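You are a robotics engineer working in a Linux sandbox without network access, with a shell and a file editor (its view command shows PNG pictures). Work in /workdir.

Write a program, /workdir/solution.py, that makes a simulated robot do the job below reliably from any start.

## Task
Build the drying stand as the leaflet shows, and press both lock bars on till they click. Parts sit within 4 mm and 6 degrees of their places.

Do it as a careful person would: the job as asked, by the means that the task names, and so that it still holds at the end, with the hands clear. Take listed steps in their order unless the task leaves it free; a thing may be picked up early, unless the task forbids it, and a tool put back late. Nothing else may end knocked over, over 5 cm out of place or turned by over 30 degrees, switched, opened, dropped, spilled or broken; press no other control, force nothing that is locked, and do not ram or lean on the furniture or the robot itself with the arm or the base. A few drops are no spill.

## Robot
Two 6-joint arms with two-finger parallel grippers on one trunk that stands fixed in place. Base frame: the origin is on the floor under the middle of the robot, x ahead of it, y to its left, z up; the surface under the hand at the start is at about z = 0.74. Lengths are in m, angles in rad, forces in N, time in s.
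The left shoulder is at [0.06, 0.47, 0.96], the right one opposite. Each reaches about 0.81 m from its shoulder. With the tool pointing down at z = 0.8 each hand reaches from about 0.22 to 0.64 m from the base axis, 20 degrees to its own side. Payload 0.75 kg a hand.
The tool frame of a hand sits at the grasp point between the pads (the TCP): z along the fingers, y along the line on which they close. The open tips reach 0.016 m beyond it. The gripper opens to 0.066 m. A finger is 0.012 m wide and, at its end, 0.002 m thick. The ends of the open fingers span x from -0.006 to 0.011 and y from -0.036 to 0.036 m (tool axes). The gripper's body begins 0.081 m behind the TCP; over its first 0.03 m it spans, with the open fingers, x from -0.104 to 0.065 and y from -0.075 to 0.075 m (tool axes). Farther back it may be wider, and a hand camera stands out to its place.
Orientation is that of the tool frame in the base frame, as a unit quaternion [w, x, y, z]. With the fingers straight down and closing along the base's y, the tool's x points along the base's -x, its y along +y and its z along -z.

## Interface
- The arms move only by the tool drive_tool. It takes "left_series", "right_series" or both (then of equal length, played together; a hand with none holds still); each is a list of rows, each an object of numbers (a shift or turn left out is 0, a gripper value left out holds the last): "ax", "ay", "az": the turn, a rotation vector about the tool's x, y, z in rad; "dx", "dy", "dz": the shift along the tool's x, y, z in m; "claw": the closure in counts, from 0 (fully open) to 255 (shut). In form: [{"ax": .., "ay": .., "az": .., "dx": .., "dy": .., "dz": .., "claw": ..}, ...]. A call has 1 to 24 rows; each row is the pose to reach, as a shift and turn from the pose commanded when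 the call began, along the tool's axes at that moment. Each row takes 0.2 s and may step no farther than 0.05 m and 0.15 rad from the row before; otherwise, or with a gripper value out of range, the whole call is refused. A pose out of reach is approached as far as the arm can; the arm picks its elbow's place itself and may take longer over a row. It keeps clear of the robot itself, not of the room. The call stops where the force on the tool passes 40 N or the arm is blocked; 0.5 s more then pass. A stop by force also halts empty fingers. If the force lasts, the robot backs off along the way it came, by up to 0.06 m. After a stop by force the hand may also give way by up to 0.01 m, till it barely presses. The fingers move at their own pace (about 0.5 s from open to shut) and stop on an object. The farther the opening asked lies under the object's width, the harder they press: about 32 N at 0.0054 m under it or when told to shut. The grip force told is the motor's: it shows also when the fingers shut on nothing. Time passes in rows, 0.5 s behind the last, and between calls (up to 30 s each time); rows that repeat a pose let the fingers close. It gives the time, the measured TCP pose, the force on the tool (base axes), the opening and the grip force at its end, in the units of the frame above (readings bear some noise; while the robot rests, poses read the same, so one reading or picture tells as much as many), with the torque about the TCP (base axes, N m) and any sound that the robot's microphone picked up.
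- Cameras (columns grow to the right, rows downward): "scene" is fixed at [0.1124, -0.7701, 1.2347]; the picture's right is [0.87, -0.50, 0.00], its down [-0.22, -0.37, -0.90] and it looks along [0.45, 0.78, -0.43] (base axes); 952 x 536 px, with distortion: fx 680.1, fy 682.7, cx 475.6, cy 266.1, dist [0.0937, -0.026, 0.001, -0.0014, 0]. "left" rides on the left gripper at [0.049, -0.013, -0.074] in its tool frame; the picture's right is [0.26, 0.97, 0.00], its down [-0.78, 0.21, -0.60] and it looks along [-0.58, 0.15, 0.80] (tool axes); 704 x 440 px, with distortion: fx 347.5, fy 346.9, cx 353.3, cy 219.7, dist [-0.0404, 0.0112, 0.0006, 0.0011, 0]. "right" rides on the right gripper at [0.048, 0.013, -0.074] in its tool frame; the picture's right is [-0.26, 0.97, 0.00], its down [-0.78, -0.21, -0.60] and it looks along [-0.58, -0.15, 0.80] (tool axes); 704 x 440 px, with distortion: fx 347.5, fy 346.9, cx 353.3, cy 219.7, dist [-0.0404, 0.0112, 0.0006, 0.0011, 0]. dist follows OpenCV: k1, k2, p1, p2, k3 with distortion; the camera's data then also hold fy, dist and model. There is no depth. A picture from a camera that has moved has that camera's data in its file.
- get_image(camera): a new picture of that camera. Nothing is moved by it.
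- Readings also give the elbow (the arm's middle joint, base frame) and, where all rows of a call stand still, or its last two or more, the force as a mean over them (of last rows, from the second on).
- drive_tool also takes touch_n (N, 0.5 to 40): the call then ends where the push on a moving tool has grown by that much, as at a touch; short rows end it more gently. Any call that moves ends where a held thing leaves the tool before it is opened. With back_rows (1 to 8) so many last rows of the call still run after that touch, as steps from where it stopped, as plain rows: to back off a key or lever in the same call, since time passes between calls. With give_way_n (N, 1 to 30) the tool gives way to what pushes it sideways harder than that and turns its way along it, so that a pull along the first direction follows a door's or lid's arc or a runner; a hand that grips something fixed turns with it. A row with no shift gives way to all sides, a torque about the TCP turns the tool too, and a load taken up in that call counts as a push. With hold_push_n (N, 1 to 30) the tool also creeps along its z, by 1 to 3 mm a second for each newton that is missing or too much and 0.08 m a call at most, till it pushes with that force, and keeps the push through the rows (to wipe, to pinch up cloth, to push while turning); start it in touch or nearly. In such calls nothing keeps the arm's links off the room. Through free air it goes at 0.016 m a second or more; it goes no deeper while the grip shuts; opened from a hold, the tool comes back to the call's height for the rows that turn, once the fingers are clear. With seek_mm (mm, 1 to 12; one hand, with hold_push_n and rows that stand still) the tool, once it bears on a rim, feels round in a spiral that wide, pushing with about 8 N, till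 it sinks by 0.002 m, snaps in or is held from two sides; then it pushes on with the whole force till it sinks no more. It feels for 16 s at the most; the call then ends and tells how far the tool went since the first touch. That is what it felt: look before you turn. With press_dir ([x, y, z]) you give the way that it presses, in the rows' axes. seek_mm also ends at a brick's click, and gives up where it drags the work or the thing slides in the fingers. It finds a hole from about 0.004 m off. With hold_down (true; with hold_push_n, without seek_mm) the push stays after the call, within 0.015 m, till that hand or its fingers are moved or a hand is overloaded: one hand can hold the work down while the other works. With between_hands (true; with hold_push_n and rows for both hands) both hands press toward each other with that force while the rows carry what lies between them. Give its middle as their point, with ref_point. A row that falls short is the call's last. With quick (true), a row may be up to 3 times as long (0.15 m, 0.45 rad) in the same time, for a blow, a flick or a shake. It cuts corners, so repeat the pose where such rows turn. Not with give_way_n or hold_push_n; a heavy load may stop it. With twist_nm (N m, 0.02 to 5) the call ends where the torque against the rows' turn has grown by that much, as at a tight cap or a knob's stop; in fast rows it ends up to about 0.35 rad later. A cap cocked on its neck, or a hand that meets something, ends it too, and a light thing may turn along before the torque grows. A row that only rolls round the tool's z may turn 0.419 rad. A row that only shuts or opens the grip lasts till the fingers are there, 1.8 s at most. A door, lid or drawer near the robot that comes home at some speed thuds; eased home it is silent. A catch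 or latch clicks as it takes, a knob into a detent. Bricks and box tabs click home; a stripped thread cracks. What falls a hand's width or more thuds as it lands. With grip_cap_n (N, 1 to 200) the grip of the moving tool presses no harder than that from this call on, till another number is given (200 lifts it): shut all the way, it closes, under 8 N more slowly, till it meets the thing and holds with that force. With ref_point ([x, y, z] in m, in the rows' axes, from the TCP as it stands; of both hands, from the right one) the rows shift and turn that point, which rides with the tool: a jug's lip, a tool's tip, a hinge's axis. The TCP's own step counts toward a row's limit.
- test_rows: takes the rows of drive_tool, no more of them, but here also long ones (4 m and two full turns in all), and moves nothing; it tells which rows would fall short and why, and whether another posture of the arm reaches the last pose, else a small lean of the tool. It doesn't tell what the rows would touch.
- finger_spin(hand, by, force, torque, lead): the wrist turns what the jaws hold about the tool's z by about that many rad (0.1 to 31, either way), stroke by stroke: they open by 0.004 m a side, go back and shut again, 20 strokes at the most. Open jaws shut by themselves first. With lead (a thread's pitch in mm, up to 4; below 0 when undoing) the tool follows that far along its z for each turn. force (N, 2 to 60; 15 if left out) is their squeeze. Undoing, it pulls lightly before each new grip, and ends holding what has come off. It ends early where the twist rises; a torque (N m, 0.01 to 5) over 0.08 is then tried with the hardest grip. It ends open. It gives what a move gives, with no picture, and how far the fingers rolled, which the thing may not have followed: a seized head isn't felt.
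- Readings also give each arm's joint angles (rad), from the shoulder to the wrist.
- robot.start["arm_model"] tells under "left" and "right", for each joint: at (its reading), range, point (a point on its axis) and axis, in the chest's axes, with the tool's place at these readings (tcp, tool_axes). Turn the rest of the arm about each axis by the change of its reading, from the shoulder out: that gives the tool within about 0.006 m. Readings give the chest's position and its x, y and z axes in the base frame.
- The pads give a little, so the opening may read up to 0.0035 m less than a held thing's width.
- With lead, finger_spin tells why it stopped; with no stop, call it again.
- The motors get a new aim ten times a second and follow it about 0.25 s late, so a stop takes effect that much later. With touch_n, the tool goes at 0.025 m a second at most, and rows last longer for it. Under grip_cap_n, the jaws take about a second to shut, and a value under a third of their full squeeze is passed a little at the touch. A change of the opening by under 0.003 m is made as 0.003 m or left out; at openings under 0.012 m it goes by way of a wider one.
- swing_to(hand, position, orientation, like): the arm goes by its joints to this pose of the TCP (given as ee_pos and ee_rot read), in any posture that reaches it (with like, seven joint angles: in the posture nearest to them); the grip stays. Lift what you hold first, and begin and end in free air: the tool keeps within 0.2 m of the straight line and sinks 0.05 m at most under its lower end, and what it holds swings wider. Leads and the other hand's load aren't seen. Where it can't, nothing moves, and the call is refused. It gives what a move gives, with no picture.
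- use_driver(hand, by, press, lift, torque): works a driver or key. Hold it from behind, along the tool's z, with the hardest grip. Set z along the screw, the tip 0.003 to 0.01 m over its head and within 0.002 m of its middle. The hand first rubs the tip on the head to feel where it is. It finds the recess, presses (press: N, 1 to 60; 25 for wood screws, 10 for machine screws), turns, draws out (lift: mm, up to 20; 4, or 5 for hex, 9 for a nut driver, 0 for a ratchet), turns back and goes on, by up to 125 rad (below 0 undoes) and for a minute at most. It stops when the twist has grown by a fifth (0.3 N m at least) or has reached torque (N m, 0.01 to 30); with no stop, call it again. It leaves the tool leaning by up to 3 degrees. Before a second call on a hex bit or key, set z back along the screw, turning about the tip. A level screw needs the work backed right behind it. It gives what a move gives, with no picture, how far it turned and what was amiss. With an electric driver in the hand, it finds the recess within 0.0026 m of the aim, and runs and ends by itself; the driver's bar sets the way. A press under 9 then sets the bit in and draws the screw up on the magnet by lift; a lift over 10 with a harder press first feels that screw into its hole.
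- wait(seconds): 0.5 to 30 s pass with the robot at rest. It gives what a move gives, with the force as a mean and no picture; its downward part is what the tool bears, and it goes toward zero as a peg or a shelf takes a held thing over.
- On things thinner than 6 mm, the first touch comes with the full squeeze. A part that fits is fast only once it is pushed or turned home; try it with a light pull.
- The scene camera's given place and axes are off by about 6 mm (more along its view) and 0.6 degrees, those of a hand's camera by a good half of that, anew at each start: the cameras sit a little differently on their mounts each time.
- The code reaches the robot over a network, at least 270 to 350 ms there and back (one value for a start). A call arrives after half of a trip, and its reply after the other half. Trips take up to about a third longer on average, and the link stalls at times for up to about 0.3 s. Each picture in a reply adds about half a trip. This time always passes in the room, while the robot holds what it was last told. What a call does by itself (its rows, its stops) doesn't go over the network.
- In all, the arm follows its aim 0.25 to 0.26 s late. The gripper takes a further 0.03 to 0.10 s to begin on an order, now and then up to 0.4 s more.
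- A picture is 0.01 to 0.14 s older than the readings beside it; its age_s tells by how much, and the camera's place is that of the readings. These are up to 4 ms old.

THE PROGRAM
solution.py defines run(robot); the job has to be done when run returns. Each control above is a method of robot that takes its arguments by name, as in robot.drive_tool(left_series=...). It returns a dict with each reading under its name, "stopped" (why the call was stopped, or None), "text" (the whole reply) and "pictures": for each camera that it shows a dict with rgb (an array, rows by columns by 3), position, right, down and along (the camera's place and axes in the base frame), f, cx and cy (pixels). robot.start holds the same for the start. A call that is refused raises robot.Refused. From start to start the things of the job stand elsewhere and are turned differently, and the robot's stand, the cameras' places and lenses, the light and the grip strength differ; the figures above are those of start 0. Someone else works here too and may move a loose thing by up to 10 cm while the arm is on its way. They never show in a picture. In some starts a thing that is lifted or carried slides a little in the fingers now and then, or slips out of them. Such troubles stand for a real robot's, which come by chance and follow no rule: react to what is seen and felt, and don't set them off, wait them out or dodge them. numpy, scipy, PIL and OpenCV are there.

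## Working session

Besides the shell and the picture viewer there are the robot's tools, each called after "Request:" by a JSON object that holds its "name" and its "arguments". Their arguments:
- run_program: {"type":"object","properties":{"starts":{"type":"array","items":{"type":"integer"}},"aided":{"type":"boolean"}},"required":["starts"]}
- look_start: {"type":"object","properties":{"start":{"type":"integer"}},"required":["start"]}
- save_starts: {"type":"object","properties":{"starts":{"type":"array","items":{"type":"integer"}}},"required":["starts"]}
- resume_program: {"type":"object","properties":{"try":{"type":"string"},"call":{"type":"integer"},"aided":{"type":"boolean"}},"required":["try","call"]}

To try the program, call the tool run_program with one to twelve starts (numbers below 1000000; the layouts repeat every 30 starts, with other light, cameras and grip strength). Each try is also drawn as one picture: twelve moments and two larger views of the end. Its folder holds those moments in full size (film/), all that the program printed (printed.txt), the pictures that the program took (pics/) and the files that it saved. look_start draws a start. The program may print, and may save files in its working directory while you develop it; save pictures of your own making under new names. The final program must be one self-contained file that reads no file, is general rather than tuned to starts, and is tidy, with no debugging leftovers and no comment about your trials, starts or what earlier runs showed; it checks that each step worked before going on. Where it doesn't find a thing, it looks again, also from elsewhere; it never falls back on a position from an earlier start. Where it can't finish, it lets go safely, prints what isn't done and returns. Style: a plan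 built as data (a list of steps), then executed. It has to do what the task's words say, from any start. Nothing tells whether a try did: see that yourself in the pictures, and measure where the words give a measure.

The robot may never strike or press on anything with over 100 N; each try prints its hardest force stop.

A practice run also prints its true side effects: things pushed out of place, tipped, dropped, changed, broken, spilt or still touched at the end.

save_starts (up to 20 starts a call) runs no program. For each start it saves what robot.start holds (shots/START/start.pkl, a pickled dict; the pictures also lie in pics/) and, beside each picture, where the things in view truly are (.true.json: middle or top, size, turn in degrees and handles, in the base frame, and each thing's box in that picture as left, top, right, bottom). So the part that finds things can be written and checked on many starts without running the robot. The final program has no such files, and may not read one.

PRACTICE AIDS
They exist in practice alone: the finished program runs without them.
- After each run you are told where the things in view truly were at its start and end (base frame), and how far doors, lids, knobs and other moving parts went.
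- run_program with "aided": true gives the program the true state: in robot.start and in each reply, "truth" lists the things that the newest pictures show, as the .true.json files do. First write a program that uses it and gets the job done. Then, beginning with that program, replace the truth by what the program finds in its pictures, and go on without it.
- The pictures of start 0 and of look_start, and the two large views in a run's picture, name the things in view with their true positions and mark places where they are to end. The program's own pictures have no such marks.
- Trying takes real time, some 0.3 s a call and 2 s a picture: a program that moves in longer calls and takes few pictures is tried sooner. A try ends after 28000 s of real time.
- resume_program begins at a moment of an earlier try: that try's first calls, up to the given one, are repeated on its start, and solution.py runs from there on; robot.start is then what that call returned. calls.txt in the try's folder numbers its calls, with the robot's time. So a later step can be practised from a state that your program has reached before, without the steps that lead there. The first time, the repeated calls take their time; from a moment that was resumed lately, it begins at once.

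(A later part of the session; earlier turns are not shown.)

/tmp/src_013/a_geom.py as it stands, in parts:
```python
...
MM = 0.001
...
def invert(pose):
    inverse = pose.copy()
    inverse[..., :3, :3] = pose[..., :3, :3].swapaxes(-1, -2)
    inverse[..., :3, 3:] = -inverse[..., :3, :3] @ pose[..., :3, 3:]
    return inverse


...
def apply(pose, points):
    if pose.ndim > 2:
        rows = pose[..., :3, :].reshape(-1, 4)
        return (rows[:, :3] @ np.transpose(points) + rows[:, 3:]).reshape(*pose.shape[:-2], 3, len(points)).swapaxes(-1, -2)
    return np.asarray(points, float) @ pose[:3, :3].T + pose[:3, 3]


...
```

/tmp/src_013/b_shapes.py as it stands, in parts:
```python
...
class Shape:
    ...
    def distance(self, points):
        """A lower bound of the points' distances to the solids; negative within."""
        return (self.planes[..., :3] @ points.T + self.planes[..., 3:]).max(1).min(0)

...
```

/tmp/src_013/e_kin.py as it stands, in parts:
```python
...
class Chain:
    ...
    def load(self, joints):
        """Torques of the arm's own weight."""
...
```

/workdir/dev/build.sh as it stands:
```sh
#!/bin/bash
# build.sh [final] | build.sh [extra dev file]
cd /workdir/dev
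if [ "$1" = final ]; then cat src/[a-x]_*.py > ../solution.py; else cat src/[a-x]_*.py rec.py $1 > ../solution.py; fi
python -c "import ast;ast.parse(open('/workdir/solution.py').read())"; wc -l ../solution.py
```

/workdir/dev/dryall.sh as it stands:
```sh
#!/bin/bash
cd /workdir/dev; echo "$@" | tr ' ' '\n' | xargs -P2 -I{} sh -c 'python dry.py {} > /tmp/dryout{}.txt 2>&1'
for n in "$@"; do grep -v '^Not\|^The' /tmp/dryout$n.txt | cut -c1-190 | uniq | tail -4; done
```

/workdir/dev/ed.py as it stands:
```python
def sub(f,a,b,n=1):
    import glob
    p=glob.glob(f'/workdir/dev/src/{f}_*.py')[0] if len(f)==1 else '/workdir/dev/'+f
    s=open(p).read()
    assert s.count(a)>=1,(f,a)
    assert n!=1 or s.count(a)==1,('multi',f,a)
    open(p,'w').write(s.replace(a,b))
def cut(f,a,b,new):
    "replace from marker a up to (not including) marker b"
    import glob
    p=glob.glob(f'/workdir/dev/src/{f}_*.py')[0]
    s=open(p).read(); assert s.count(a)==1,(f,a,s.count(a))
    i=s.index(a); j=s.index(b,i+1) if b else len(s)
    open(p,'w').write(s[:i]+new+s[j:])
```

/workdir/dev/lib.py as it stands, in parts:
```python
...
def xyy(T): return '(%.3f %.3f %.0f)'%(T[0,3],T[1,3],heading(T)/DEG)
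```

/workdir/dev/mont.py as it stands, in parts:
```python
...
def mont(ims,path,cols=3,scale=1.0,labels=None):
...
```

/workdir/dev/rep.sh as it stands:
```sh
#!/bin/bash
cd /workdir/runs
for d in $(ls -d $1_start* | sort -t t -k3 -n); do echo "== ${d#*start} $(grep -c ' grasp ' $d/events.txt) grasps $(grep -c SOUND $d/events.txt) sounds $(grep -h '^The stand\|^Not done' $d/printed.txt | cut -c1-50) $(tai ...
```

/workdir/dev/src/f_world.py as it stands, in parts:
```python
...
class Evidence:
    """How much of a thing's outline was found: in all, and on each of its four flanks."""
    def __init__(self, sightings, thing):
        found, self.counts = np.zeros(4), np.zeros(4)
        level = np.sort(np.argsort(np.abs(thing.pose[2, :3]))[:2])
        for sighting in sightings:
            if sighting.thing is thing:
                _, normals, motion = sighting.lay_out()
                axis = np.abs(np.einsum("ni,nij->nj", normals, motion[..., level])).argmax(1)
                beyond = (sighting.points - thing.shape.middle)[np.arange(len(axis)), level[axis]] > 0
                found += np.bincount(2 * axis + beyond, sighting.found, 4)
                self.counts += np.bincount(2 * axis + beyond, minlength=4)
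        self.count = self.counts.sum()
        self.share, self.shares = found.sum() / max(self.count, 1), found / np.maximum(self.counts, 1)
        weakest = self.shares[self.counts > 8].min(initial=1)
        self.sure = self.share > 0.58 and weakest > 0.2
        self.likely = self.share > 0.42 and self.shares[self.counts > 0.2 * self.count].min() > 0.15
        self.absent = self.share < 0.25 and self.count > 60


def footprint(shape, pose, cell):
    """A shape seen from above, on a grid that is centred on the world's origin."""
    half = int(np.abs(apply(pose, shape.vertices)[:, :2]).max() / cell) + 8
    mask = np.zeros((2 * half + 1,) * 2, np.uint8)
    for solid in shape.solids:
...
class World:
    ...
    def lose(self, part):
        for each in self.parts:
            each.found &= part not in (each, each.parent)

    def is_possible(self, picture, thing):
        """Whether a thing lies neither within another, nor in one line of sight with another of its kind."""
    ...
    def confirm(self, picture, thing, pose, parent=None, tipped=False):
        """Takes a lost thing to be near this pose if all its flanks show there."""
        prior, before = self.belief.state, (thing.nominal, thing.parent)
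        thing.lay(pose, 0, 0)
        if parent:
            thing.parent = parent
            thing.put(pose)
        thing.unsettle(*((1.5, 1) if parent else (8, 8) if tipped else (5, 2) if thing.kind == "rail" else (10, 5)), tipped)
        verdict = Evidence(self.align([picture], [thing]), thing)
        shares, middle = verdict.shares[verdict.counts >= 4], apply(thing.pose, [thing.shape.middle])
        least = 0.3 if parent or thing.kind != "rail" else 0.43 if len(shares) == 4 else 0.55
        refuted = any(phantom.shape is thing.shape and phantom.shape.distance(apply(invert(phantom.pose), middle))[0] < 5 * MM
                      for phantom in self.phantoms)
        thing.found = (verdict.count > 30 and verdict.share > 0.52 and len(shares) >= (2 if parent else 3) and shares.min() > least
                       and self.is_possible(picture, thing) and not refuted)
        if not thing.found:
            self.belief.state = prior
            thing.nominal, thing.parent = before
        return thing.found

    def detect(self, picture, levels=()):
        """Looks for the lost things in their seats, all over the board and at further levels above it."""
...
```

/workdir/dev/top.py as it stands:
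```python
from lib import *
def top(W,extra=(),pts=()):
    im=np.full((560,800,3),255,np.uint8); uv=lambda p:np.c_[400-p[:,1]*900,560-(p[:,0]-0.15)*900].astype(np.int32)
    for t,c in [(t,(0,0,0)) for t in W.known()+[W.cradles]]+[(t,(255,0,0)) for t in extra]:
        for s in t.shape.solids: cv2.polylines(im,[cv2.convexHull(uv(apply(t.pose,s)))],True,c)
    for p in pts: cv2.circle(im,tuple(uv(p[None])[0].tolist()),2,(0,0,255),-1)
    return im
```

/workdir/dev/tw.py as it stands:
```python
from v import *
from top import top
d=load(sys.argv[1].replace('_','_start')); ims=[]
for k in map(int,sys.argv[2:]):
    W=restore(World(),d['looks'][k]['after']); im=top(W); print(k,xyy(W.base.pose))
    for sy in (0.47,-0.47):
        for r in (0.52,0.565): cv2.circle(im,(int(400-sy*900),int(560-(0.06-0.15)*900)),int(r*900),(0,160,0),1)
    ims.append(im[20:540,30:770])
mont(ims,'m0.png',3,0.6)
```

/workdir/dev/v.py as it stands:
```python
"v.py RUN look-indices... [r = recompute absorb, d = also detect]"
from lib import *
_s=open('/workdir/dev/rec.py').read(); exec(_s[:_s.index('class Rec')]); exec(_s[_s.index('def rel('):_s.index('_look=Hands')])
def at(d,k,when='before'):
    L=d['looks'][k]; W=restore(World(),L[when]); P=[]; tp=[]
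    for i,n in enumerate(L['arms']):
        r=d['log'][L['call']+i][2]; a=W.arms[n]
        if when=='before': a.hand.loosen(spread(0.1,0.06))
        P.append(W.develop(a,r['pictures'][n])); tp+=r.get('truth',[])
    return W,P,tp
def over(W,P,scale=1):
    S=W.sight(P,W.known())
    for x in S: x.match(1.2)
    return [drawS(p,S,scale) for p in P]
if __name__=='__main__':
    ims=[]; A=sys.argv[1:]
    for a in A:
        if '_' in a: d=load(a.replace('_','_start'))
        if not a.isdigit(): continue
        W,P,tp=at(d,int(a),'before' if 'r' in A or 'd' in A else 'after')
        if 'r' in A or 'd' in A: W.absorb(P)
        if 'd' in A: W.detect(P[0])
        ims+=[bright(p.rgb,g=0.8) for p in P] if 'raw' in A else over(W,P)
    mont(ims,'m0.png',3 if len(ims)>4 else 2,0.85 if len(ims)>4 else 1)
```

```bash
cd /workdir/dev && (timeout 550 python det.py '013_start[67][0267]' 7 > o1.txt 2>&1 &) ; timeout 560 ./dryall.sh 0 13 ; cat o1.txt
```

```text
0 cpu 51 MB 305 robot 594 (0.540 -0.082 -110) r:tra4.6 r:bas21.7 r:bas19.2 r:upr1.7 r:upr3.2 > r:upr0.7 r:rai3.3 l:rai3.4 l:rai2.1 l:rai1.5 l:bar1.7 r:bar0.4
13 cpu 63 MB 295 robot 640 (0.447 0.059 1) l:tra2.2 l:bas12.3 r:upr1.4 l:upr1.4 r:upr3.8 > r:upr1.3 l:rai0.4 l:rai0.2 l:rai0.1 l:rai0.1 l:bar2.2 r:bar0.6
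[(('bar', 'false'), 1), (('bar', 'n'), 32), (('bar', 'ok'), 26), (('base', 'n'), 28), (('base', 'ok'), 26), (('rail', 'false'), 4), (('rail', 'n'), 23), (('rail', 'ok'), 6), (('railW', 'n'), 6), (('railW', 'ok'), 1), (('tray', 'n'), 5), (('tray', 'ok'), 2), (('upright', 'n'), 12), (('upright', 'ok'), 10)]
[('66', 4, 'rail', 469, '(-0.173 -0.287 3)'), ('66', 11, 'miss', 'base'), ('66', 11, 'miss', 'railW'), ('66', 18, 'miss', 'base'), ('66', 18, 'miss', 'railW'), ('66', 53, 'bar', 72, '(-0.177 -0.118 91)'), ('66', 60, 'rail', 9, '(-0.015 0.232 0)'), ('72', 53, 'miss', 'railW'), ('72', 53, 'rail', 170, '(-0.044 0.036 71)'), ('76', 11, 'miss', 'railW'), ('76', 67, 'miss', 'railW'), ('77', 4, 'rail', 11, '(-0.013 0.199 1)')]
```

```bash
cd /workdir/dev && cat dt.py; cat > t.py <<'E'
from v import *
_c=World.confirm
_E=Evidence.__init__
last=[None]
def E(s,*a): _E(s,*a); last[0]=s
Evidence.__init__=E
def c(W,p,t,pose,parent=None,tipped=False):
    ok=_c(W,p,t,pose,parent,tipped); e=last[0]
    if t.kind=='rail' and e.share>0.45: print('  ',ok,xyy(invert(W.board.pose)@pose),'%.2f'%e.share,e.shares.round(2),e.counts)
    return ok
World.confirm=c
ims=[]
for run,ks in [('66',[4,11,18]),('72',[53]),('76',[11,67])]:
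    d=load('013_start'+run)
    for k in ks:
        W,P,tp=at(d,k,'after'); p=P[-1]; print(run,k)
        for t in [t for t in W.parts if not t.parent and t.kind=='rail']: W.lose(t)
        W.detect(p); ims+=over(W,[p])
mont(ims,'m0.png',3,0.85)
E
python t.py
```

```text
"dt.py RUN looks: replay absorb+detect, printing confirm details for rails"
from v import *
_al=World.align; on=[0]
def al(W,P,th):
    S=_al(W,P,th)
    if on[0]:
        p=th[0]; e=Evidence(S,p)
        if e.share>0.4: print('  ',p.kind,'share %.2f'%e.share,e.shares.round(2),e.counts,(apply(invert(W.board.pose)@p.pose,p.shape.middle)*1e3).round())
    return S
World.align=al
ims=[]
for a in sys.argv[1:]:
    if '_' in a: d=load(a.replace('_','_start')); continue
    W,P,tp=at(d,int(a),'after'); print('look',a); on[0]=1; W.detect(P[0]); on[0]=0; ims+=over(W,P)
mont(ims,'m0.png',3 if len(ims)>4 else 2,0.85 if len(ims)>4 else 1)
66 4
   False (-0.015 -0.276 1) 0.58 [0.07 0.07 0.64 0.68] [ 9.  7. 58. 49.]
   False (0.194 -0.158 -89) 0.58 [0.   0.62 0.81 0.36] [ 0.  5. 33. 37.]
   False (0.171 -0.270 3) 0.53 [0.32 0.39 0.68 0.42] [ 9.  3. 40. 36.]
   False (-0.181 -0.270 -4) 0.67 [0.   0.48 0.67 0.7 ] [ 0.  6. 28. 27.]
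   True (-0.182 -0.292 6) 0.70 [0.   0.68 0.72 0.68] [ 0.  4. 29. 27.]
   False (0.212 -0.072 86) 0.46 [0.13 0.   0.29 0.74] [ 7.  0. 26. 23.]
66 11
   True (-0.018 0.224 0) 0.86 [0.89 0.89 0.85 0.86] [ 9.  4. 56. 56.]
   True (-0.018 0.190 0) 0.86 [0.89 0.89 0.86 0.84] [ 9.  4. 56. 57.]
   True (-0.018 0.154 0) 0.85 [0.88 0.89 0.86 0.84] [ 9.  5. 56. 57.]
   False (0.065 0.303 3) 0.63 [0.   0.1  0.67 0.64] [ 0.  4. 47. 39.]
66 18
   True (-0.021 0.230 0) 0.76 [0.   0.81 0.72 0.79] [ 0.  9. 34. 35.]
   True (-0.021 0.194 0) 0.73 [0.   0.86 0.62 0.8 ] [ 0.  9. 30. 31.]
   False (0.027 0.307 0) 0.46 [0.01 0.26 0.74 0.31] [ 9.  9. 42. 42.]
   True (-0.021 0.161 0) 0.76 [0.   0.86 0.69 0.81] [ 0.  9. 26. 27.]
   False (0.199 0.136 -90) 0.57 [0.   0.   0.77 0.08] [ 0.  0. 24. 10.]
72 53
   True (-0.044 0.039 71) 0.81 [0.78 0.8  0.   0.82] [ 5.  4.  0. 29.]
76 11
   True (-0.017 0.156 -1) 0.85 [0.89 0.88 0.85 0.84] [ 9.  5. 56. 57.]
   True (-0.018 0.260 -1) 0.86 [0.88 0.89 0.85 0.86] [ 9.  4. 56. 56.]
   True (-0.018 0.190 -1) 0.86 [0.89 0.89 0.86 0.85] [ 9.  5. 56. 57.]
   False (0.196 0.138 -88) 0.49 [0.14 0.01 0.57 0.54] [ 9.  7. 47. 47.]
76 67
   False (0.194 0.113 89) 0.49 [0.   0.24 0.29 0.66] [ 0.  2. 19. 24.]
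   False (0.057 0.272 2) 0.53 [0.   0.37 0.66 0.43] [ 0.  9. 40. 38.]
   False (0.143 0.406 57) 0.47 [0.78 0.   0.47 0.38] [ 5.  0. 15. 16.]
```

View /workdir/dev/m0.png

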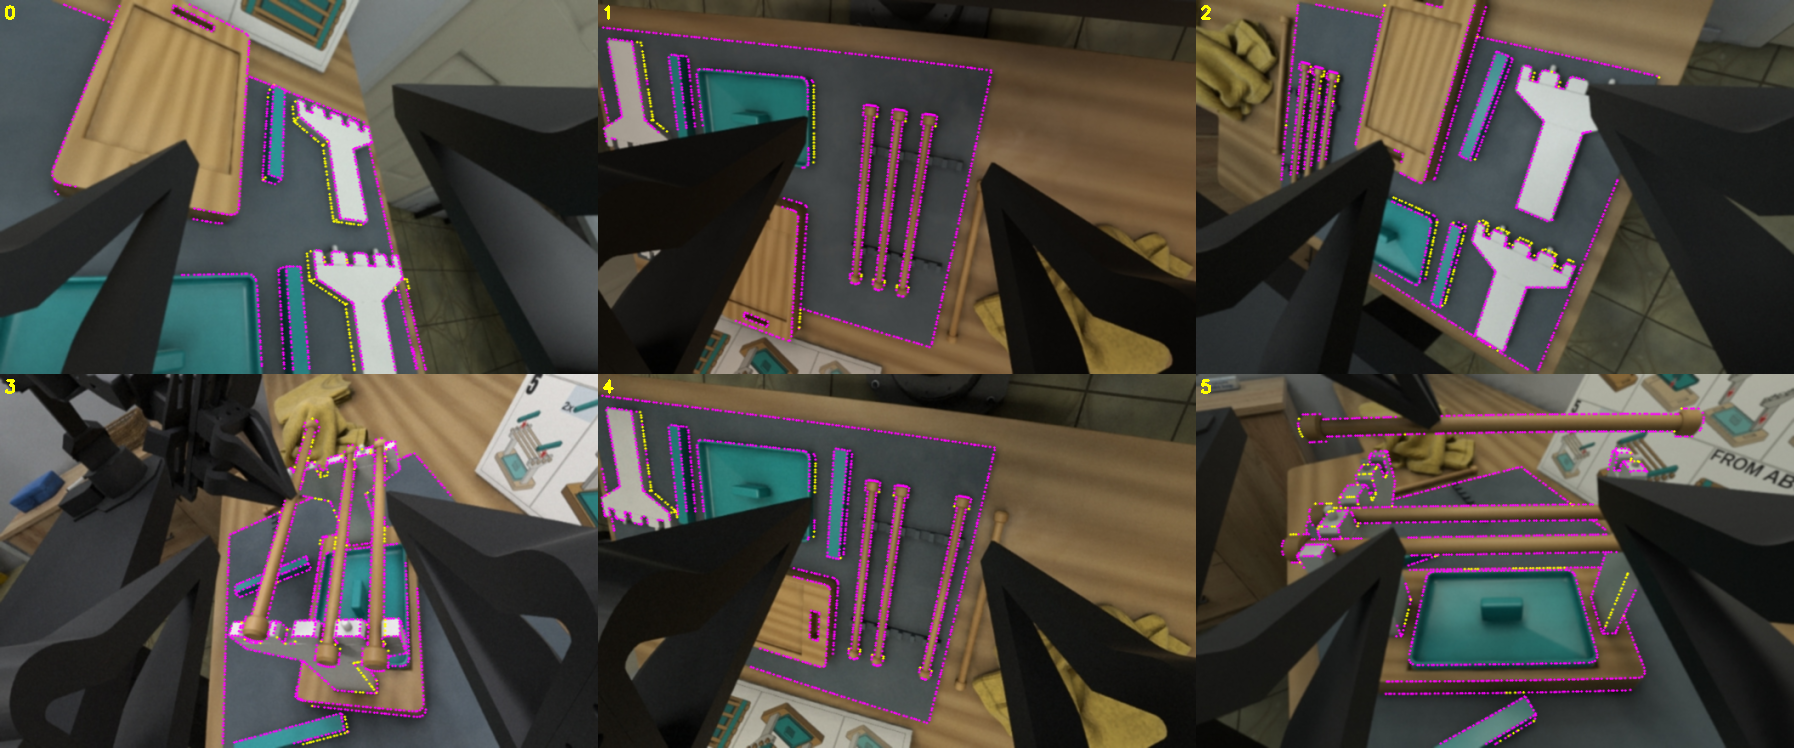

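```bash
cd /workdir/dev && cat > e3.py <<'E'
from ed import *
cut('f','''        shares, middle = verdict.shares[verdict.counts >= 4]''','''        if not thing.found:
            self.belief.state = prior
            thing.nominal''','''        demands = [(2, 4, 0.3)] if parent else [(4, 4, 0.43), (3, 8, 0.58)] if thing.kind == "rail" else [(3, 4, 0.3)]
        middle = apply(thing.pose, [thing.shape.middle])
        refuted = any(phantom.shape is thing.shape and phantom.shape.distance(apply(invert(phantom.pose), middle))[0] < 5 * MM
                      for phantom in self.phantoms)
        thing.found = (verdict.count > 30 and verdict.share > 0.52 and any(verdict.shows(*demand) for demand in demands)
                       and self.is_possible(picture, thing) and not refuted)
''')
sub('f','''        self.absent = self.share < 0.25 and self.count > 60
''','''        self.absent = self.share < 0.25 and self.count > 60

    def shows(self, flanks, count, share):
        """Whether so many flanks are in view with so many samples, each with that share of them found."""
        shares = self.shares[self.counts >= count]
        return len(shares) >= flanks and shares.min() > share
''')
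sub('f','if all its flanks show there','if its flanks show there')
E
python e3.py && python t.py | grep -c True; ./build.sh
```

```text
9
2368 ../solution.py
```

Request:
{"name": "run_program", "arguments": {"starts": [100,103,108,119,96,90,102,115,101,104,107,110]}}

```text
start 100: the program ran to its end; ended at 808 s after 374 calls; force stops 0; side effects: none; picture: runs/015_start100/film.png
truly, at the start (base frame, m): bamboo stand base middle [0.583, -0.09, 0.758], turned -90.0 degrees; drip tray middle [0.418, -0.09, 0.76], turned -88.0 degrees; stand upright middle [0.426, -0.298, 0.752], turned 2.0 degrees; stand upright middle [0.622, -0.298, 0.752], turned 2.0 degrees; bamboo rail middle [0.477, 0.194, 0.751], turned -176.0 degrees; bamboo rail middle [0.503, 0.135, 0.756], turned 0.0 degrees; bamboo rail middle [0.503, 0.101, 0.756], turned 0.0 degrees; bamboo rail middle [0.503, 0.067, 0.756], turned 0.0 degrees; lock bar middle [0.418, 0.026, 0.753], turned -90.0 degrees; lock bar middle [0.418, -0.206, 0.753], turned -90.0 degrees; stand parts board middle [0.523, -0.09, 0.748], turned -90.0 degrees; yellow t-shirt middle [0.571, 0.35, 0.772], its own corners (two of the hem, then the upper outer ends) [[0.492, 0.345, 0.741], [0.564, 0.354, 0.741], [0.62, 0.251, 0.741], [0.516, 0.426, 0.741]], the middle of its top edge [0.655, 0.327, 0.745], 20% lying open
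truly, at the end (base frame, m): bamboo stand base middle [0.501, -0.114, 0.758], turned -27.0 degrees; drip tray middle [0.501, -0.114, 0.779], turned -27.0 degrees; stand upright middle [0.59, -0.16, 0.834], turned -27.0 degrees; stand upright middle [0.413, -0.067, 0.834], turned -27.0 degrees; bamboo rail middle [0.496, -0.129, 0.9], turned 153.0 degrees; bamboo rail middle [0.524, -0.072, 0.9], turned -28.0 degrees; bamboo rail middle [0.508, -0.099, 0.9], turned -28.0 degrees; bamboo rail middle [0.478, -0.156, 0.9], turned -27.0 degrees; lock bar middle [0.413, -0.067, 0.916], turned -28.0 degrees; lock bar middle [0.59, -0.16, 0.916], turned -27.0 degrees; yellow t-shirt middle [0.571, 0.35, 0.772], its own corners (two of the hem, then the upper outer ends) [[0.492, 0.345, 0.741], [0.564, 0.354, 0.741], [0.62, 0.251, 0.741], [0.516, 0.426, 0.741]], the middle of its top edge [0.655, 0.327, 0.745], 20% lying open
truly, parts that move: blue mailer right front ear turns from 90 (shut) to 0 (open) degrees: -0 at the start, -0 to -0 on the way, -0 at the end; blue mailer right inner wall turns from 90 (shut) to 0 (open) degrees: 0 at the start, 0 to 0 on the way, 0 at the end; blue mailer right wall top turns from 90 (shut) to 0 (open) degrees: 0 at the start, 0 to 0 on the way, 0 at the end; blue mailer right outer wall turns from 90 (shut) to 0 (open) degrees: 0 at the start, 0 to 0 on the way, 0 at the end

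start 103: the program ran to its end; ended at 836 s after 392 calls; force stops 0; side effects: none; picture: runs/015_start103/film.png
truly, at the start (base frame, m): bamboo stand base middle [0.598, 0.069, 0.758], turned -8.0 degrees; drip tray middle [0.368, 0.06, 0.76], turned -88.0 degrees; stand upright middle [0.375, -0.148, 0.752], turned 2.0 degrees; stand upright middle [0.571, -0.148, 0.752], turned 2.0 degrees; bamboo rail middle [0.453, 0.319, 0.756], turned 0.0 degrees; bamboo rail middle [0.453, 0.285, 0.756], turned 0.0 degrees; bamboo rail middle [0.453, 0.251, 0.756], turned 0.0 degrees; bamboo rail middle [0.453, 0.217, 0.756], turned 0.0 degrees; lock bar middle [0.368, 0.176, 0.753], turned -90.0 degrees; lock bar middle [0.368, -0.056, 0.753], turned -90.0 degrees; stand parts board middle [0.473, 0.06, 0.748], turned -90.0 degrees; yellow t-shirt middle [0.521, 0.499, 0.772], its own corners (two of the hem, then the upper outer ends) [[0.442, 0.495, 0.741], [0.514, 0.503, 0.741], [0.57, 0.401, 0.741], [0.466, 0.576, 0.741]], the middle of its top edge [0.605, 0.477, 0.745], 20% lying open
truly, at the end (base frame, m): bamboo stand base middle [0.469, 0.09, 0.758], turned 13.0 degrees; drip tray middle [0.469, 0.091, 0.779], turned 13.0 degrees; stand upright middle [0.567, 0.113, 0.834], turned 13.0 degrees; stand upright middle [0.372, 0.067, 0.834], turned 13.0 degrees; bamboo rail middle [0.473, 0.074, 0.9], turned -167.0 degrees; bamboo rail middle [0.482, 0.043, 0.9], turned -167.0 degrees; bamboo rail middle [0.468, 0.106, 0.9], turned -167.0 degrees; bamboo rail middle [0.46, 0.137, 0.9], turned 13.0 degrees; lock bar middle [0.567, 0.113, 0.916], turned -167.0 degrees; lock bar middle [0.372, 0.067, 0.916], turned 13.0 degrees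; yellow t-shirt middle [0.521, 0.499, 0.772], its own corners (two of the hem, then the upper outer ends) [[0.442, 0.495, 0.741], [0.514, 0.503, 0.741], [0.57, 0.401, 0.741], [0.466, 0.576, 0.741]], the middle of its top edge [0.605, 0.477, 0.745], 20% lying open

start 108: the program ran to its end; ended at 761 s after 361 calls; force stops 0; side effects: none; picture: runs/015_start108/film.png
truly, at the start (base frame, m): bamboo stand base middle [0.515, -0.089, 0.758], turned 81.0 degrees; drip tray middle [0.318, -0.09, 0.76], turned -88.0 degrees; stand upright middle [0.325, -0.298, 0.752], turned 2.0 degrees; stand upright middle [0.521, -0.298, 0.752], turned 2.0 degrees; bamboo rail middle [0.403, 0.169, 0.756], turned 0.0 degrees; bamboo rail middle [0.403, 0.135, 0.756], turned 0.0 degrees; bamboo rail middle [0.403, 0.101, 0.756], turned 0.0 degrees; bamboo rail middle [0.403, 0.067, 0.756], turned 0.0 degrees; lock bar middle [0.318, 0.026, 0.753], turned -90.0 degrees; lock bar middle [0.318, -0.206, 0.753], turned -90.0 degrees; stand parts board middle [0.423, -0.09, 0.748], turned -90.0 degrees; yellow t-shirt middle [0.471, 0.349, 0.772], its own corners (two of the hem, then the upper outer ends) [[0.392, 0.345, 0.741], [0.464, 0.353, 0.741], [0.52, 0.251, 0.741], [0.416, 0.426, 0.741]], the middle of its top edge [0.555, 0.327, 0.745], 20% lying open
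truly, at the end (base frame, m): bamboo stand base middle [0.515, -0.089, 0.758], turned 80.0 degrees; drip tray middle [0.514, -0.09, 0.779], turned 80.0 degrees; stand upright middle [0.531, 0.009, 0.834], turned 80.0 degrees; stand upright middle [0.498, -0.187, 0.834], turned 80.0 degrees; bamboo rail middle [0.467, -0.082, 0.9], turned 80.0 degrees; bamboo rail middle [0.499, -0.084, 0.9], turned -100.0 degrees; bamboo rail middle [0.531, -0.091, 0.9], turned 80.0 degrees; bamboo rail middle [0.562, -0.097, 0.9], turned 80.0 degrees; lock bar middle [0.498, -0.187, 0.916], turned -100.0 degrees; lock bar middle [0.531, 0.009, 0.916], turned -100.0 degrees; yellow t-shirt middle [0.471, 0.349, 0.772], its own corners (two of the hem, then the upper outer ends) [[0.392, 0.345, 0.741], [0.464, 0.353, 0.741], [0.52, 0.251, 0.741], [0.416, 0.426, 0.741]], the middle of its top edge [0.555, 0.327, 0.745], 20% lying open; stand parts board middle [0.423, -0.09, 0.748], turned -90.0 degrees; folded yellow t-shirt middle [0.498, 0.61, 0.771], turned -89.0 degrees
truly, parts that move: blue mailer right inner wall turns from 90 (shut) to 0 (open) degrees: 0 at the start, 0 to 0 on the way, 0 at the end

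start 119: the program ran to its end; ended at 791 s after 378 calls; force stops 0; side effects: none; picture: runs/015_start119/film.png
truly, at the start (base frame, m): bamboo stand base middle [0.536, -0.07, 0.758], turned -173.0 degrees; drip tray middle [0.318, -0.09, 0.76], turned -88.0 degrees; stand upright middle [0.326, -0.298, 0.752], turned 1.0 degrees; stand upright middle [0.522, -0.298, 0.752], turned 1.0 degrees; bamboo rail middle [0.403, 0.169, 0.756], turned 0.0 degrees; bamboo rail middle [0.403, 0.135, 0.756], turned 0.0 degrees; bamboo rail middle [0.403, 0.101, 0.756], turned 0.0 degrees; bamboo rail middle [0.403, 0.067, 0.756], turned 0.0 degrees; lock bar middle [0.318, 0.026, 0.753], turned -90.0 degrees; lock bar middle [0.318, -0.206, 0.753], turned -90.0 degrees; stand parts board middle [0.423, -0.09, 0.748], turned -90.0 degrees; yellow t-shirt middle [0.471, 0.35, 0.772], its own corners (two of the hem, then the upper outer ends) [[0.392, 0.345, 0.741], [0.464, 0.354, 0.741], [0.52, 0.251, 0.741], [0.416, 0.426, 0.741]], the middle of its top edge [0.555, 0.327, 0.745], 20% lying open
truly, at the end (base frame, m): bamboo stand base middle [0.457, -0.109, 0.758], turned 160.0 degrees; drip tray middle [0.456, -0.109, 0.779], turned -20.0 degrees; stand upright middle [0.551, -0.144, 0.834], turned -20.0 degrees; stand upright middle [0.363, -0.075, 0.834], turned -20.0 degrees; bamboo rail middle [0.472, -0.064, 0.9], turned -20.0 degrees; bamboo rail middle [0.46, -0.094, 0.9], turned -20.0 degrees; bamboo rail middle [0.451, -0.124, 0.9], turned -20.0 degrees; bamboo rail middle [0.44, -0.154, 0.9], turned -20.0 degrees; lock bar middle [0.362, -0.075, 0.916], turned -20.0 degrees; lock bar middle [0.551, -0.144, 0.916], turned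 -20.0 degrees; yellow t-shirt middle [0.471, 0.35, 0.772], its own corners (two of the hem, then the upper outer ends) [[0.392, 0.345, 0.741], [0.464, 0.354, 0.741], [0.52, 0.251, 0.741], [0.416, 0.426, 0.741]], the middle of its top edge [0.555, 0.327, 0.745], 20% lying open; stand parts board middle [0.423, -0.09, 0.748], turned -90.0 degrees

start 96: the program ran to its end; ended at 452 s after 142 calls; force stops 0; side effects: none; picture: runs/015_start96/film.png
truly, at the start (base frame, m): bamboo stand base middle [0.545, -0.039, 0.758], turned 177.0 degrees; drip tray middle [0.318, -0.04, 0.76], turned -88.0 degrees; stand upright middle [0.325, -0.248, 0.752], turned 4.0 degrees; stand upright middle [0.521, -0.248, 0.752], turned 4.0 degrees; bamboo rail middle [0.468, 0.261, 0.748], turned -178.0 degrees; bamboo rail middle [0.403, 0.185, 0.756], turned 0.0 degrees; bamboo rail middle [0.403, 0.151, 0.756], turned 0.0 degrees; bamboo rail middle [0.403, 0.117, 0.756], turned 0.0 degrees; lock bar middle [0.538, -0.149, 0.753], turned -96.0 degrees; lock bar middle [0.318, -0.156, 0.753], turned -90.0 degrees; stand parts board middle [0.423, -0.04, 0.748], turned -90.0 degrees; yellow t-shirt middle [0.471, 0.399, 0.772], its own corners (two of the hem, then the upper outer ends) [[0.392, 0.395, 0.741], [0.464, 0.403, 0.741], [0.52, 0.301, 0.741], [0.416, 0.476, 0.741]], the middle of its top edge [0.555, 0.377, 0.745], 20% lying open
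truly, at the end (base frame, m): bamboo stand base middle [0.389, -0.011, 0.758], turned 164.0 degrees; drip tray middle [0.388, -0.011, 0.779], turned 164.0 degrees; stand upright middle [0.485, -0.038, 0.834], turned -16.0 degrees; stand upright middle [0.522, -0.248, 0.752], turned -1.0 degrees; bamboo rail middle [0.468, 0.261, 0.748], turned -178.0 degrees; bamboo rail middle [0.403, 0.185, 0.755], turned 0.0 degrees; bamboo rail middle [0.403, 0.151, 0.755], turned 0.0 degrees; bamboo rail middle [0.403, 0.117, 0.755], turned 0.0 degrees; lock bar middle [0.538, -0.149, 0.753], turned -96.0 degrees; lock bar middle [0.318, -0.156, 0.753], turned -90.0 degrees; yellow t-shirt middle [0.471, 0.399, 0.772], its own corners (two of the hem, then the upper outer ends) [[0.392, 0.395, 0.741], [0.464, 0.403, 0.741], [0.52, 0.301, 0.741], [0.416, 0.476, 0.741]], the middle of its top edge [0.555, 0.377, 0.745], 20% lying open

start 90: the program ran to its end; ended at 869 s after 404 calls; force stops 0; side effects: none; picture: runs/015_start90/film.png
truly, at the start (base frame, m): bamboo stand base middle [0.583, -0.09, 0.758], turned -90.0 degrees; drip tray middle [0.418, -0.09, 0.76], turned -88.0 degrees; stand upright middle [0.426, -0.298, 0.752], turned 2.0 degrees; stand upright middle [0.622, -0.298, 0.752], turned 2.0 degrees; bamboo rail middle [0.503, 0.169, 0.756], turned 0.0 degrees; bamboo rail middle [0.503, 0.135, 0.756], turned 0.0 degrees; bamboo rail middle [0.503, 0.101, 0.756], turned 0.0 degrees; bamboo rail middle [0.503, 0.067, 0.756], turned 0.0 degrees; lock bar middle [0.418, 0.026, 0.753], turned -90.0 degrees; lock bar middle [0.418, -0.206, 0.753], turned -90.0 degrees; stand parts board middle [0.523, -0.09, 0.748], turned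 -90.0 degrees; yellow t-shirt middle [0.571, 0.35, 0.772], its own corners (two of the hem, then the upper outer ends) [[0.492, 0.345, 0.741], [0.564, 0.354, 0.741], [0.62, 0.251, 0.741], [0.516, 0.426, 0.741]], the middle of its top edge [0.655, 0.327, 0.745], 20% lying open
truly, at the end (base frame, m): bamboo stand base middle [0.543, -0.089, 0.758], turned -110.0 degrees; drip tray middle [0.543, -0.089, 0.779], turned -110.0 degrees; stand upright middle [0.577, 0.005, 0.834], turned 70.0 degrees; stand upright middle [0.509, -0.183, 0.834], turned 70.0 degrees; bamboo rail middle [0.498, -0.073, 0.9], turned -110.0 degrees; bamboo rail middle [0.528, -0.085, 0.9], turned -110.0 degrees; bamboo rail middle [0.559, -0.094, 0.9], turned -110.0 degrees; bamboo rail middle [0.588, -0.106, 0.9], turned 70.0 degrees; lock bar middle [0.577, 0.006, 0.916], turned -110.0 degrees; lock bar middle [0.509, -0.183, 0.916], turned -110.0 degrees; yellow t-shirt middle [0.571, 0.35, 0.772], its own corners (two of the hem, then the upper outer ends) [[0.492, 0.345, 0.741], [0.564, 0.354, 0.741], [0.62, 0.251, 0.741], [0.516, 0.426, 0.741]], the middle of its top edge [0.655, 0.327, 0.745], 20% lying open

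start 102: the program ran to its end; ended at 821 s after 375 calls; force stops 0; side effects: none; picture: runs/015_start102/film.png
truly, at the start (base frame, m): bamboo stand base middle [0.583, -0.09, 0.758], turned -90.0 degrees; drip tray middle [0.418, -0.09, 0.76], turned -88.0 degrees; stand upright middle [0.426, -0.298, 0.752], turned 2.0 degrees; stand upright middle [0.622, -0.298, 0.752], turned 2.0 degrees; bamboo rail middle [0.532, 0.219, 0.748], turned 5.0 degrees; bamboo rail middle [0.503, 0.135, 0.756], turned 0.0 degrees; bamboo rail middle [0.503, 0.101, 0.756], turned 0.0 degrees; bamboo rail middle [0.503, 0.067, 0.756], turned 0.0 degrees; lock bar middle [0.418, 0.026, 0.753], turned -90.0 degrees; lock bar middle [0.418, -0.206, 0.753], turned -90.0 degrees; yellow t-shirt middle [0.571, 0.35, 0.772], its own corners (two of the hem, then the upper outer ends) [[0.492, 0.345, 0.741], [0.564, 0.354, 0.741], [0.62, 0.252, 0.741], [0.516, 0.426, 0.741]], the middle of its top edge [0.655, 0.327, 0.745], 20% lying open; stand parts board middle [0.523, -0.09, 0.748], turned -90.0 degrees
truly, at the end (base frame, m): bamboo stand base middle [0.54, -0.088, 0.758], turned -111.0 degrees; drip tray middle [0.539, -0.087, 0.779], turned -111.0 degrees; stand upright middle [0.575, 0.006, 0.834], turned 69.0 degrees; stand upright middle [0.504, -0.181, 0.834], turned 69.0 degrees; bamboo rail middle [0.495, -0.071, 0.9], turned -111.0 degrees; bamboo rail middle [0.525, -0.082, 0.9], turned -111.0 degrees; bamboo rail middle [0.554, -0.094, 0.9], turned -111.0 degrees; bamboo rail middle [0.585, -0.105, 0.9], turned 69.0 degrees; lock bar middle [0.575, 0.006, 0.916], turned -111.0 degrees; lock bar middle [0.504, -0.181, 0.916], turned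 -111.0 degrees; yellow t-shirt middle [0.571, 0.35, 0.772], its own corners (two of the hem, then the upper outer ends) [[0.492, 0.345, 0.741], [0.564, 0.354, 0.741], [0.62, 0.252, 0.741], [0.516, 0.426, 0.741]], the middle of its top edge [0.655, 0.327, 0.745], 20% lying open

start 115: the program ran to its end; ended at 951 s after 411 calls; force stops 0; side effects: none; picture: runs/015_start115/film.png
truly, at the start (base frame, m): bamboo stand base middle [0.538, 0.02, 0.758], turned 153.0 degrees; drip tray middle [0.318, 0.01, 0.76], turned -88.0 degrees; stand upright middle [0.326, -0.198, 0.752], turned 2.0 degrees; stand upright middle [0.522, -0.198, 0.752], turned 2.0 degrees; bamboo rail middle [0.403, 0.269, 0.756], turned 0.0 degrees; bamboo rail middle [0.403, 0.235, 0.756], turned 0.0 degrees; bamboo rail middle [0.403, 0.201, 0.756], turned 0.0 degrees; bamboo rail middle [0.403, 0.167, 0.756], turned 0.0 degrees; lock bar middle [0.318, 0.126, 0.753], turned -90.0 degrees; lock bar middle [0.318, -0.106, 0.753], turned -90.0 degrees; yellow t-shirt middle [0.471, 0.45, 0.772], its own corners (two of the hem, then the upper outer ends) [[0.392, 0.445, 0.741], [0.464, 0.454, 0.741], [0.52, 0.351, 0.741], [0.416, 0.526, 0.741]], the middle of its top edge [0.555, 0.427, 0.745], 20% lying open; stand parts board middle [0.423, 0.01, 0.748], turned -90.0 degrees
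truly, at the end (base frame, m): bamboo stand base middle [0.449, -0.001, 0.758], turned 170.0 degrees; drip tray middle [0.449, -0.002, 0.779], turned -10.0 degrees; stand upright middle [0.548, -0.019, 0.834], turned -10.0 degrees; stand upright middle [0.35, 0.017, 0.834], turned -10.0 degrees; bamboo rail middle [0.44, -0.048, 0.9], turned 170.0 degrees; bamboo rail middle [0.447, -0.017, 0.9], turned -10.0 degrees; bamboo rail middle [0.454, 0.014, 0.9], turned 170.0 degrees; bamboo rail middle [0.459, 0.046, 0.9], turned 170.0 degrees; lock bar middle [0.35, 0.017, 0.916], turned 169.0 degrees; lock bar middle [0.548, -0.019, 0.916], turned -10.0 degrees; yellow t-shirt middle [0.471, 0.45, 0.772], its own corners (two of the hem, then the upper outer ends) [[0.392, 0.445, 0.741], [0.464, 0.454, 0.741], [0.52, 0.351, 0.741], [0.416, 0.526, 0.741]], the middle of its top edge [0.555, 0.427, 0.745], 20% lying open
truly, parts that move: blue mailer right front ear turns from 90 (shut) to 0 (open) degrees: -0 at the start, -0 to -0 on the way, -0 at the end; blue mailer right inner wall turns from 90 (shut) to 0 (open) degrees: 0 at the start, 0 to 0 on the way, 0 at the end

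start 101: the program ran to its end; ended at 654 s after 326 calls; force stops 0; side effects: none; picture: runs/015_start101/film.png
truly, at the start (base frame, m): bamboo stand base middle [0.533, 0.06, 0.758], turned -90.0 degrees; drip tray middle [0.362, 0.079, 0.76], turned 8.0 degrees; stand upright middle [0.375, -0.148, 0.752], turned 2.0 degrees; stand upright middle [0.571, -0.148, 0.752], turned 2.0 degrees; bamboo rail middle [0.453, 0.319, 0.756], turned 0.0 degrees; bamboo rail middle [0.453, 0.285, 0.756], turned 0.0 degrees; bamboo rail middle [0.453, 0.251, 0.756], turned 0.0 degrees; bamboo rail middle [0.453, 0.217, 0.756], turned 0.0 degrees; lock bar middle [0.368, 0.176, 0.753], turned -90.0 degrees; lock bar middle [0.368, -0.056, 0.753], turned -90.0 degrees; stand parts board middle [0.473, 0.06, 0.748], turned -90.0 degrees; yellow t-shirt middle [0.521, 0.499, 0.772], its own corners (two of the hem, then the upper outer ends) [[0.442, 0.495, 0.741], [0.514, 0.503, 0.741], [0.57, 0.401, 0.741], [0.466, 0.576, 0.741]], the middle of its top edge [0.605, 0.477, 0.745], 20% lying open
truly, at the end (base frame, m): bamboo stand base middle [0.533, 0.06, 0.758], turned -90.0 degrees; drip tray middle [0.532, 0.061, 0.779], turned -90.0 degrees; stand upright middle [0.533, -0.04, 0.835], turned 90.0 degrees; stand upright middle [0.533, 0.161, 0.834], turned -90.0 degrees; bamboo rail middle [0.517, 0.061, 0.9], turned 90.0 degrees; bamboo rail middle [0.549, 0.06, 0.9], turned 90.0 degrees; bamboo rail middle [0.581, 0.059, 0.9], turned 90.0 degrees; bamboo rail middle [0.485, 0.061, 0.9], turned -90.0 degrees; lock bar middle [0.533, 0.161, 0.916], turned -90.0 degrees; lock bar middle [0.533, -0.04, 0.916], turned -90.0 degrees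; yellow t-shirt middle [0.521, 0.499, 0.772], its own corners (two of the hem, then the upper outer ends) [[0.442, 0.495, 0.741], [0.514, 0.503, 0.741], [0.57, 0.401, 0.741], [0.466, 0.576, 0.741]], the middle of its top edge [0.605, 0.477, 0.745], 20% lying open
truly, parts that move: blue mailer right inner wall turns from 90 (shut) to 0 (open) degrees: 0 at the start, 0 to 0 on the way, 0 at the end

start 104: the program ran to its end; ended at 695 s after 344 calls; force stops 0; side effects: none; picture: runs/015_start104/film.png
truly, at the start (base frame, m): bamboo stand base middle [0.486, -0.09, 0.758], turned -90.0 degrees; drip tray middle [0.321, -0.089, 0.76], turned -88.0 degrees; stand upright middle [0.328, -0.297, 0.752], turned 2.0 degrees; stand upright middle [0.524, -0.298, 0.752], turned 2.0 degrees; bamboo rail middle [0.407, 0.169, 0.756], turned 0.0 degrees; bamboo rail middle [0.407, 0.135, 0.756], turned 0.0 degrees; bamboo rail middle [0.407, 0.101, 0.756], turned 0.0 degrees; bamboo rail middle [0.407, 0.067, 0.756], turned 0.0 degrees; lock bar middle [0.322, 0.027, 0.753], turned -90.0 degrees; lock bar middle [0.321, -0.205, 0.753], turned -90.0 degrees; stand parts board middle [0.426, -0.09, 0.748], turned -90.0 degrees; yellow t-shirt middle [0.471, 0.349, 0.772], its own corners (two of the hem, then the upper outer ends) [[0.392, 0.345, 0.741], [0.464, 0.353, 0.741], [0.52, 0.251, 0.741], [0.416, 0.426, 0.741]], the middle of its top edge [0.555, 0.327, 0.745], 20% lying open
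truly, at the end (base frame, m): bamboo stand base middle [0.486, -0.09, 0.758], turned -90.0 degrees; drip tray middle [0.486, -0.09, 0.779], turned 90.0 degrees; stand upright middle [0.487, 0.01, 0.835], turned 90.0 degrees; stand upright middle [0.486, -0.19, 0.834], turned 90.0 degrees; bamboo rail middle [0.502, -0.09, 0.9], turned -90.0 degrees; bamboo rail middle [0.438, -0.09, 0.9], turned -90.0 degrees; bamboo rail middle [0.47, -0.09, 0.9], turned -90.0 degrees; bamboo rail middle [0.534, -0.09, 0.9], turned 90.0 degrees; lock bar middle [0.486, -0.19, 0.916], turned -90.0 degrees; lock bar middle [0.487, 0.01, 0.916], turned -90.0 degrees; yellow t-shirt middle [0.471, 0.349, 0.772], its own corners (two of the hem, then the upper outer ends) [[0.392, 0.345, 0.741], [0.464, 0.353, 0.741], [0.52, 0.251, 0.741], [0.416, 0.426, 0.741]], the middle of its top edge [0.555, 0.327, 0.745], 20% lying open; stand parts board middle [0.426, -0.09, 0.748], turned -90.0 degrees

start 107: the program ran to its end; ended at 693 s after 337 calls; force stops 0; side effects: none; picture: runs/015_start107/film.png
truly, at the start (base frame, m): bamboo stand base middle [0.483, -0.04, 0.758], turned -90.0 degrees; drip tray middle [0.318, -0.04, 0.76], turned -88.0 degrees; stand upright middle [0.325, -0.248, 0.752], turned 2.0 degrees; stand upright middle [0.521, -0.248, 0.752], turned 2.0 degrees; bamboo rail middle [0.403, 0.219, 0.756], turned 0.0 degrees; bamboo rail middle [0.415, 0.249, 0.748], turned 0.0 degrees; bamboo rail middle [0.403, 0.151, 0.756], turned 0.0 degrees; bamboo rail middle [0.403, 0.117, 0.756], turned 0.0 degrees; lock bar middle [0.318, 0.076, 0.753], turned -90.0 degrees; lock bar middle [0.318, -0.156, 0.753], turned -90.0 degrees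; stand parts board middle [0.423, -0.04, 0.748], turned -90.0 degrees
truly, at the end (base frame, m): bamboo stand base middle [0.483, -0.04, 0.758], turned -90.0 degrees; drip tray middle [0.483, -0.041, 0.779], turned -90.0 degrees; stand upright middle [0.483, -0.14, 0.834], turned 90.0 degrees; stand upright middle [0.483, 0.061, 0.835], turned -90.0 degrees; bamboo rail middle [0.53, -0.042, 0.9], turned 90.0 degrees; bamboo rail middle [0.467, -0.042, 0.9], turned 90.0 degrees; bamboo rail middle [0.435, -0.041, 0.9], turned 90.0 degrees; bamboo rail middle [0.499, -0.041, 0.9], turned -90.0 degrees; lock bar middle [0.483, 0.061, 0.916], turned -90.0 degrees; lock bar middle [0.483, -0.14, 0.916], turned -90.0 degrees; yellow t-shirt middle [0.471, 0.399, 0.772], its own corners (two of the hem, then the upper outer ends) [[0.392, 0.395, 0.741], [0.464, 0.403, 0.741], [0.52, 0.301, 0.741], [0.416, 0.476, 0.741]], the middle of its top edge [0.555, 0.377, 0.745], 20% lying open

start 110: the program ran to its end; ended at 698 s after 330 calls; force stops 0; side effects: none; picture: runs/015_start110/film.png
truly, at the start (base frame, m): bamboo stand base middle [0.483, -0.04, 0.758], turned -90.0 degrees; drip tray middle [0.318, -0.04, 0.76], turned -88.0 degrees; stand upright middle [0.325, -0.248, 0.752], turned 2.0 degrees; stand upright middle [0.521, -0.248, 0.752], turned 2.0 degrees; bamboo rail middle [0.403, 0.219, 0.756], turned 0.0 degrees; bamboo rail middle [0.402, 0.261, 0.748], turned -178.0 degrees; bamboo rail middle [0.403, 0.151, 0.756], turned 0.0 degrees; bamboo rail middle [0.403, 0.117, 0.756], turned 0.0 degrees; lock bar middle [0.318, 0.076, 0.753], turned -90.0 degrees; lock bar middle [0.318, -0.156, 0.753], turned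 -90.0 degrees; yellow t-shirt middle [0.471, 0.399, 0.772], its own corners (two of the hem, then the upper outer ends) [[0.392, 0.395, 0.741], [0.464, 0.403, 0.741], [0.52, 0.301, 0.741], [0.416, 0.476, 0.741]], the middle of its top edge [0.555, 0.377, 0.745], 20% lying open; stand parts board middle [0.423, -0.04, 0.748], turned -90.0 degrees
truly, at the end (base frame, m): bamboo stand base middle [0.483, -0.04, 0.758], turned -90.0 degrees; drip tray middle [0.483, -0.04, 0.779], turned -90.0 degrees; stand upright middle [0.483, -0.14, 0.834], turned 90.0 degrees; stand upright middle [0.483, 0.06, 0.834], turned -90.0 degrees; bamboo rail middle [0.531, -0.041, 0.9], turned 90.0 degrees; bamboo rail middle [0.499, -0.042, 0.9], turned -90.0 degrees; bamboo rail middle [0.435, -0.041, 0.9], turned 90.0 degrees; bamboo rail middle [0.467, -0.041, 0.9], turned -90.0 degrees; lock bar middle [0.483, 0.06, 0.916], turned -90.0 degrees; lock bar middle [0.483, -0.14, 0.916], turned -90.0 degrees; yellow t-shirt middle [0.471, 0.399, 0.772], its own corners (two of the hem, then the upper outer ends) [[0.392, 0.395, 0.741], [0.464, 0.403, 0.741], [0.52, 0.301, 0.741], [0.416, 0.476, 0.741]], the middle of its top edge [0.555, 0.377, 0.745], 20% lying open
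```

```bash
cd /workdir/dev && ./rep.sh 015 3; grep -v 'glide\|  look' ../runs/015_start96/events.txt | cut -c1-130 | grep 'tow\|grasp\|insert\|lay_down\|TROU\|FOUND'; uniq -c ../runs/015_start96/printed.txt | cut -c1-150 | head -3; python tw.py 015_96 12 $(python -c "
import pickle;print(len(pickle.load(open('../runs/015_start96/log.pkl','rb'))['looks'])-1)")
```

```text
== 90 15 grasps 2 sounds The stand is built, and both lock bars have clicke c404 L82 t869
c24 L9 t64 TROUBLE the tray is not where it was
c307 L63 t661 STOP stopped in row 7 (left hand): the held thing left the tool; the commanded pose is now the measured one
== 96 5 grasps 0 sounds Not done: stand upright 2 in its slot; lay rail 1  c142 L29 t452
== 100 12 grasps 2 sounds Not done: learn the right arm's errors c374 L78 t808
== 101 10 grasps 2 sounds The stand is built, and both lock bars have clicke c326 L68 t654
== 102 13 grasps 2 sounds The stand is built, and both lock bars have clicke c375 L77 t821
== 103 13 grasps 2 sounds The stand is built, and both lock bars have clicke c392 L81 t836
== 104 10 grasps 2 sounds The stand is built, and both lock bars have clicke c344 L68 t695
== 107 10 grasps 2 sounds The stand is built, and both lock bars have clicke c337 L72 t693
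== 108 12 grasps 2 sounds The stand is built, and both lock bars have clicke c361 L76 t760
c282 L60 t609 TROUBLE the fingers did not get down beside the bar
c290 L62 t622 TROUBLE the fingers did not get down beside the bar
== 110 10 grasps 2 sounds The stand is built, and both lock bars have clicke c330 L72 t698
== 115 16 grasps 2 sounds The stand is built, and both lock bars have clicke c411 L86 t951
c207 L45 t533 STOP stopped in row 20 (left hand): the held thing left the tool; the commanded pose is now the measured one
c208 L45 t534 TROUBLE the rail is not between the fingers
c219 L48 t563 TROUBLE the rail is not between the fingers
== 119 14 grasps 2 sounds The stand is built, and both lock bars have clicke c378 L80 t791
c36 L10 t92 STOP stopped in row 13 (right hand): the held thing left the tool; the commanded pose is now the measured one
c37 L10 t93 TROUBLE the tray is not between the fingers
c308 L66 t655 TROUBLE the bar is not where it was
c7 L2 t11   FOUND board base tray bar bar rail
c10 L3 t22   FOUND upright[  16. -208.    6.] upright[-180. -207.    6.]
c19 L6 t56   FOUND rail rail rail
c23 L8 t69 grasp right tray#1 cost 2.1 lean 35 roll 0
c32 L10 t88 insert right [0.    0.    0.019]
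c56 L14 t136 tow right base#0 cost 35.2 lean 0 roll 0
c57 L14 t170 grasp right base#0 cost 35.2 lean 0 roll 0
c75 L17 t214 tow right base#0 cost 19.6 lean -0 roll 0
c75 L17 t214 grasp right base#0 cost 19.6 lean -0 roll 0
c91 L20 t280 tow left base#0 cost 18.0 lean 0 roll -0
c93 L20 t318 grasp left base#0 cost 18.0 lean 0 roll -0
c109 L23 t352 grasp right upright#3 cost 0.9 lean 30 roll -0
c118 L25 t400 insert right [0.1   0.    0.006]
     10 stand upright 2 in its slot: no hand can bring the upright to its place
      1 Not done: stand upright 2 in its slot; lay rail 1 into its notches; lay rail 2 into its notches; lay rail 3 into its notches; lay rail 4 into 
      1                                                                                                                                               
12 (0.550 -0.051 -2)
28 (0.393 -0.025 -15)
```

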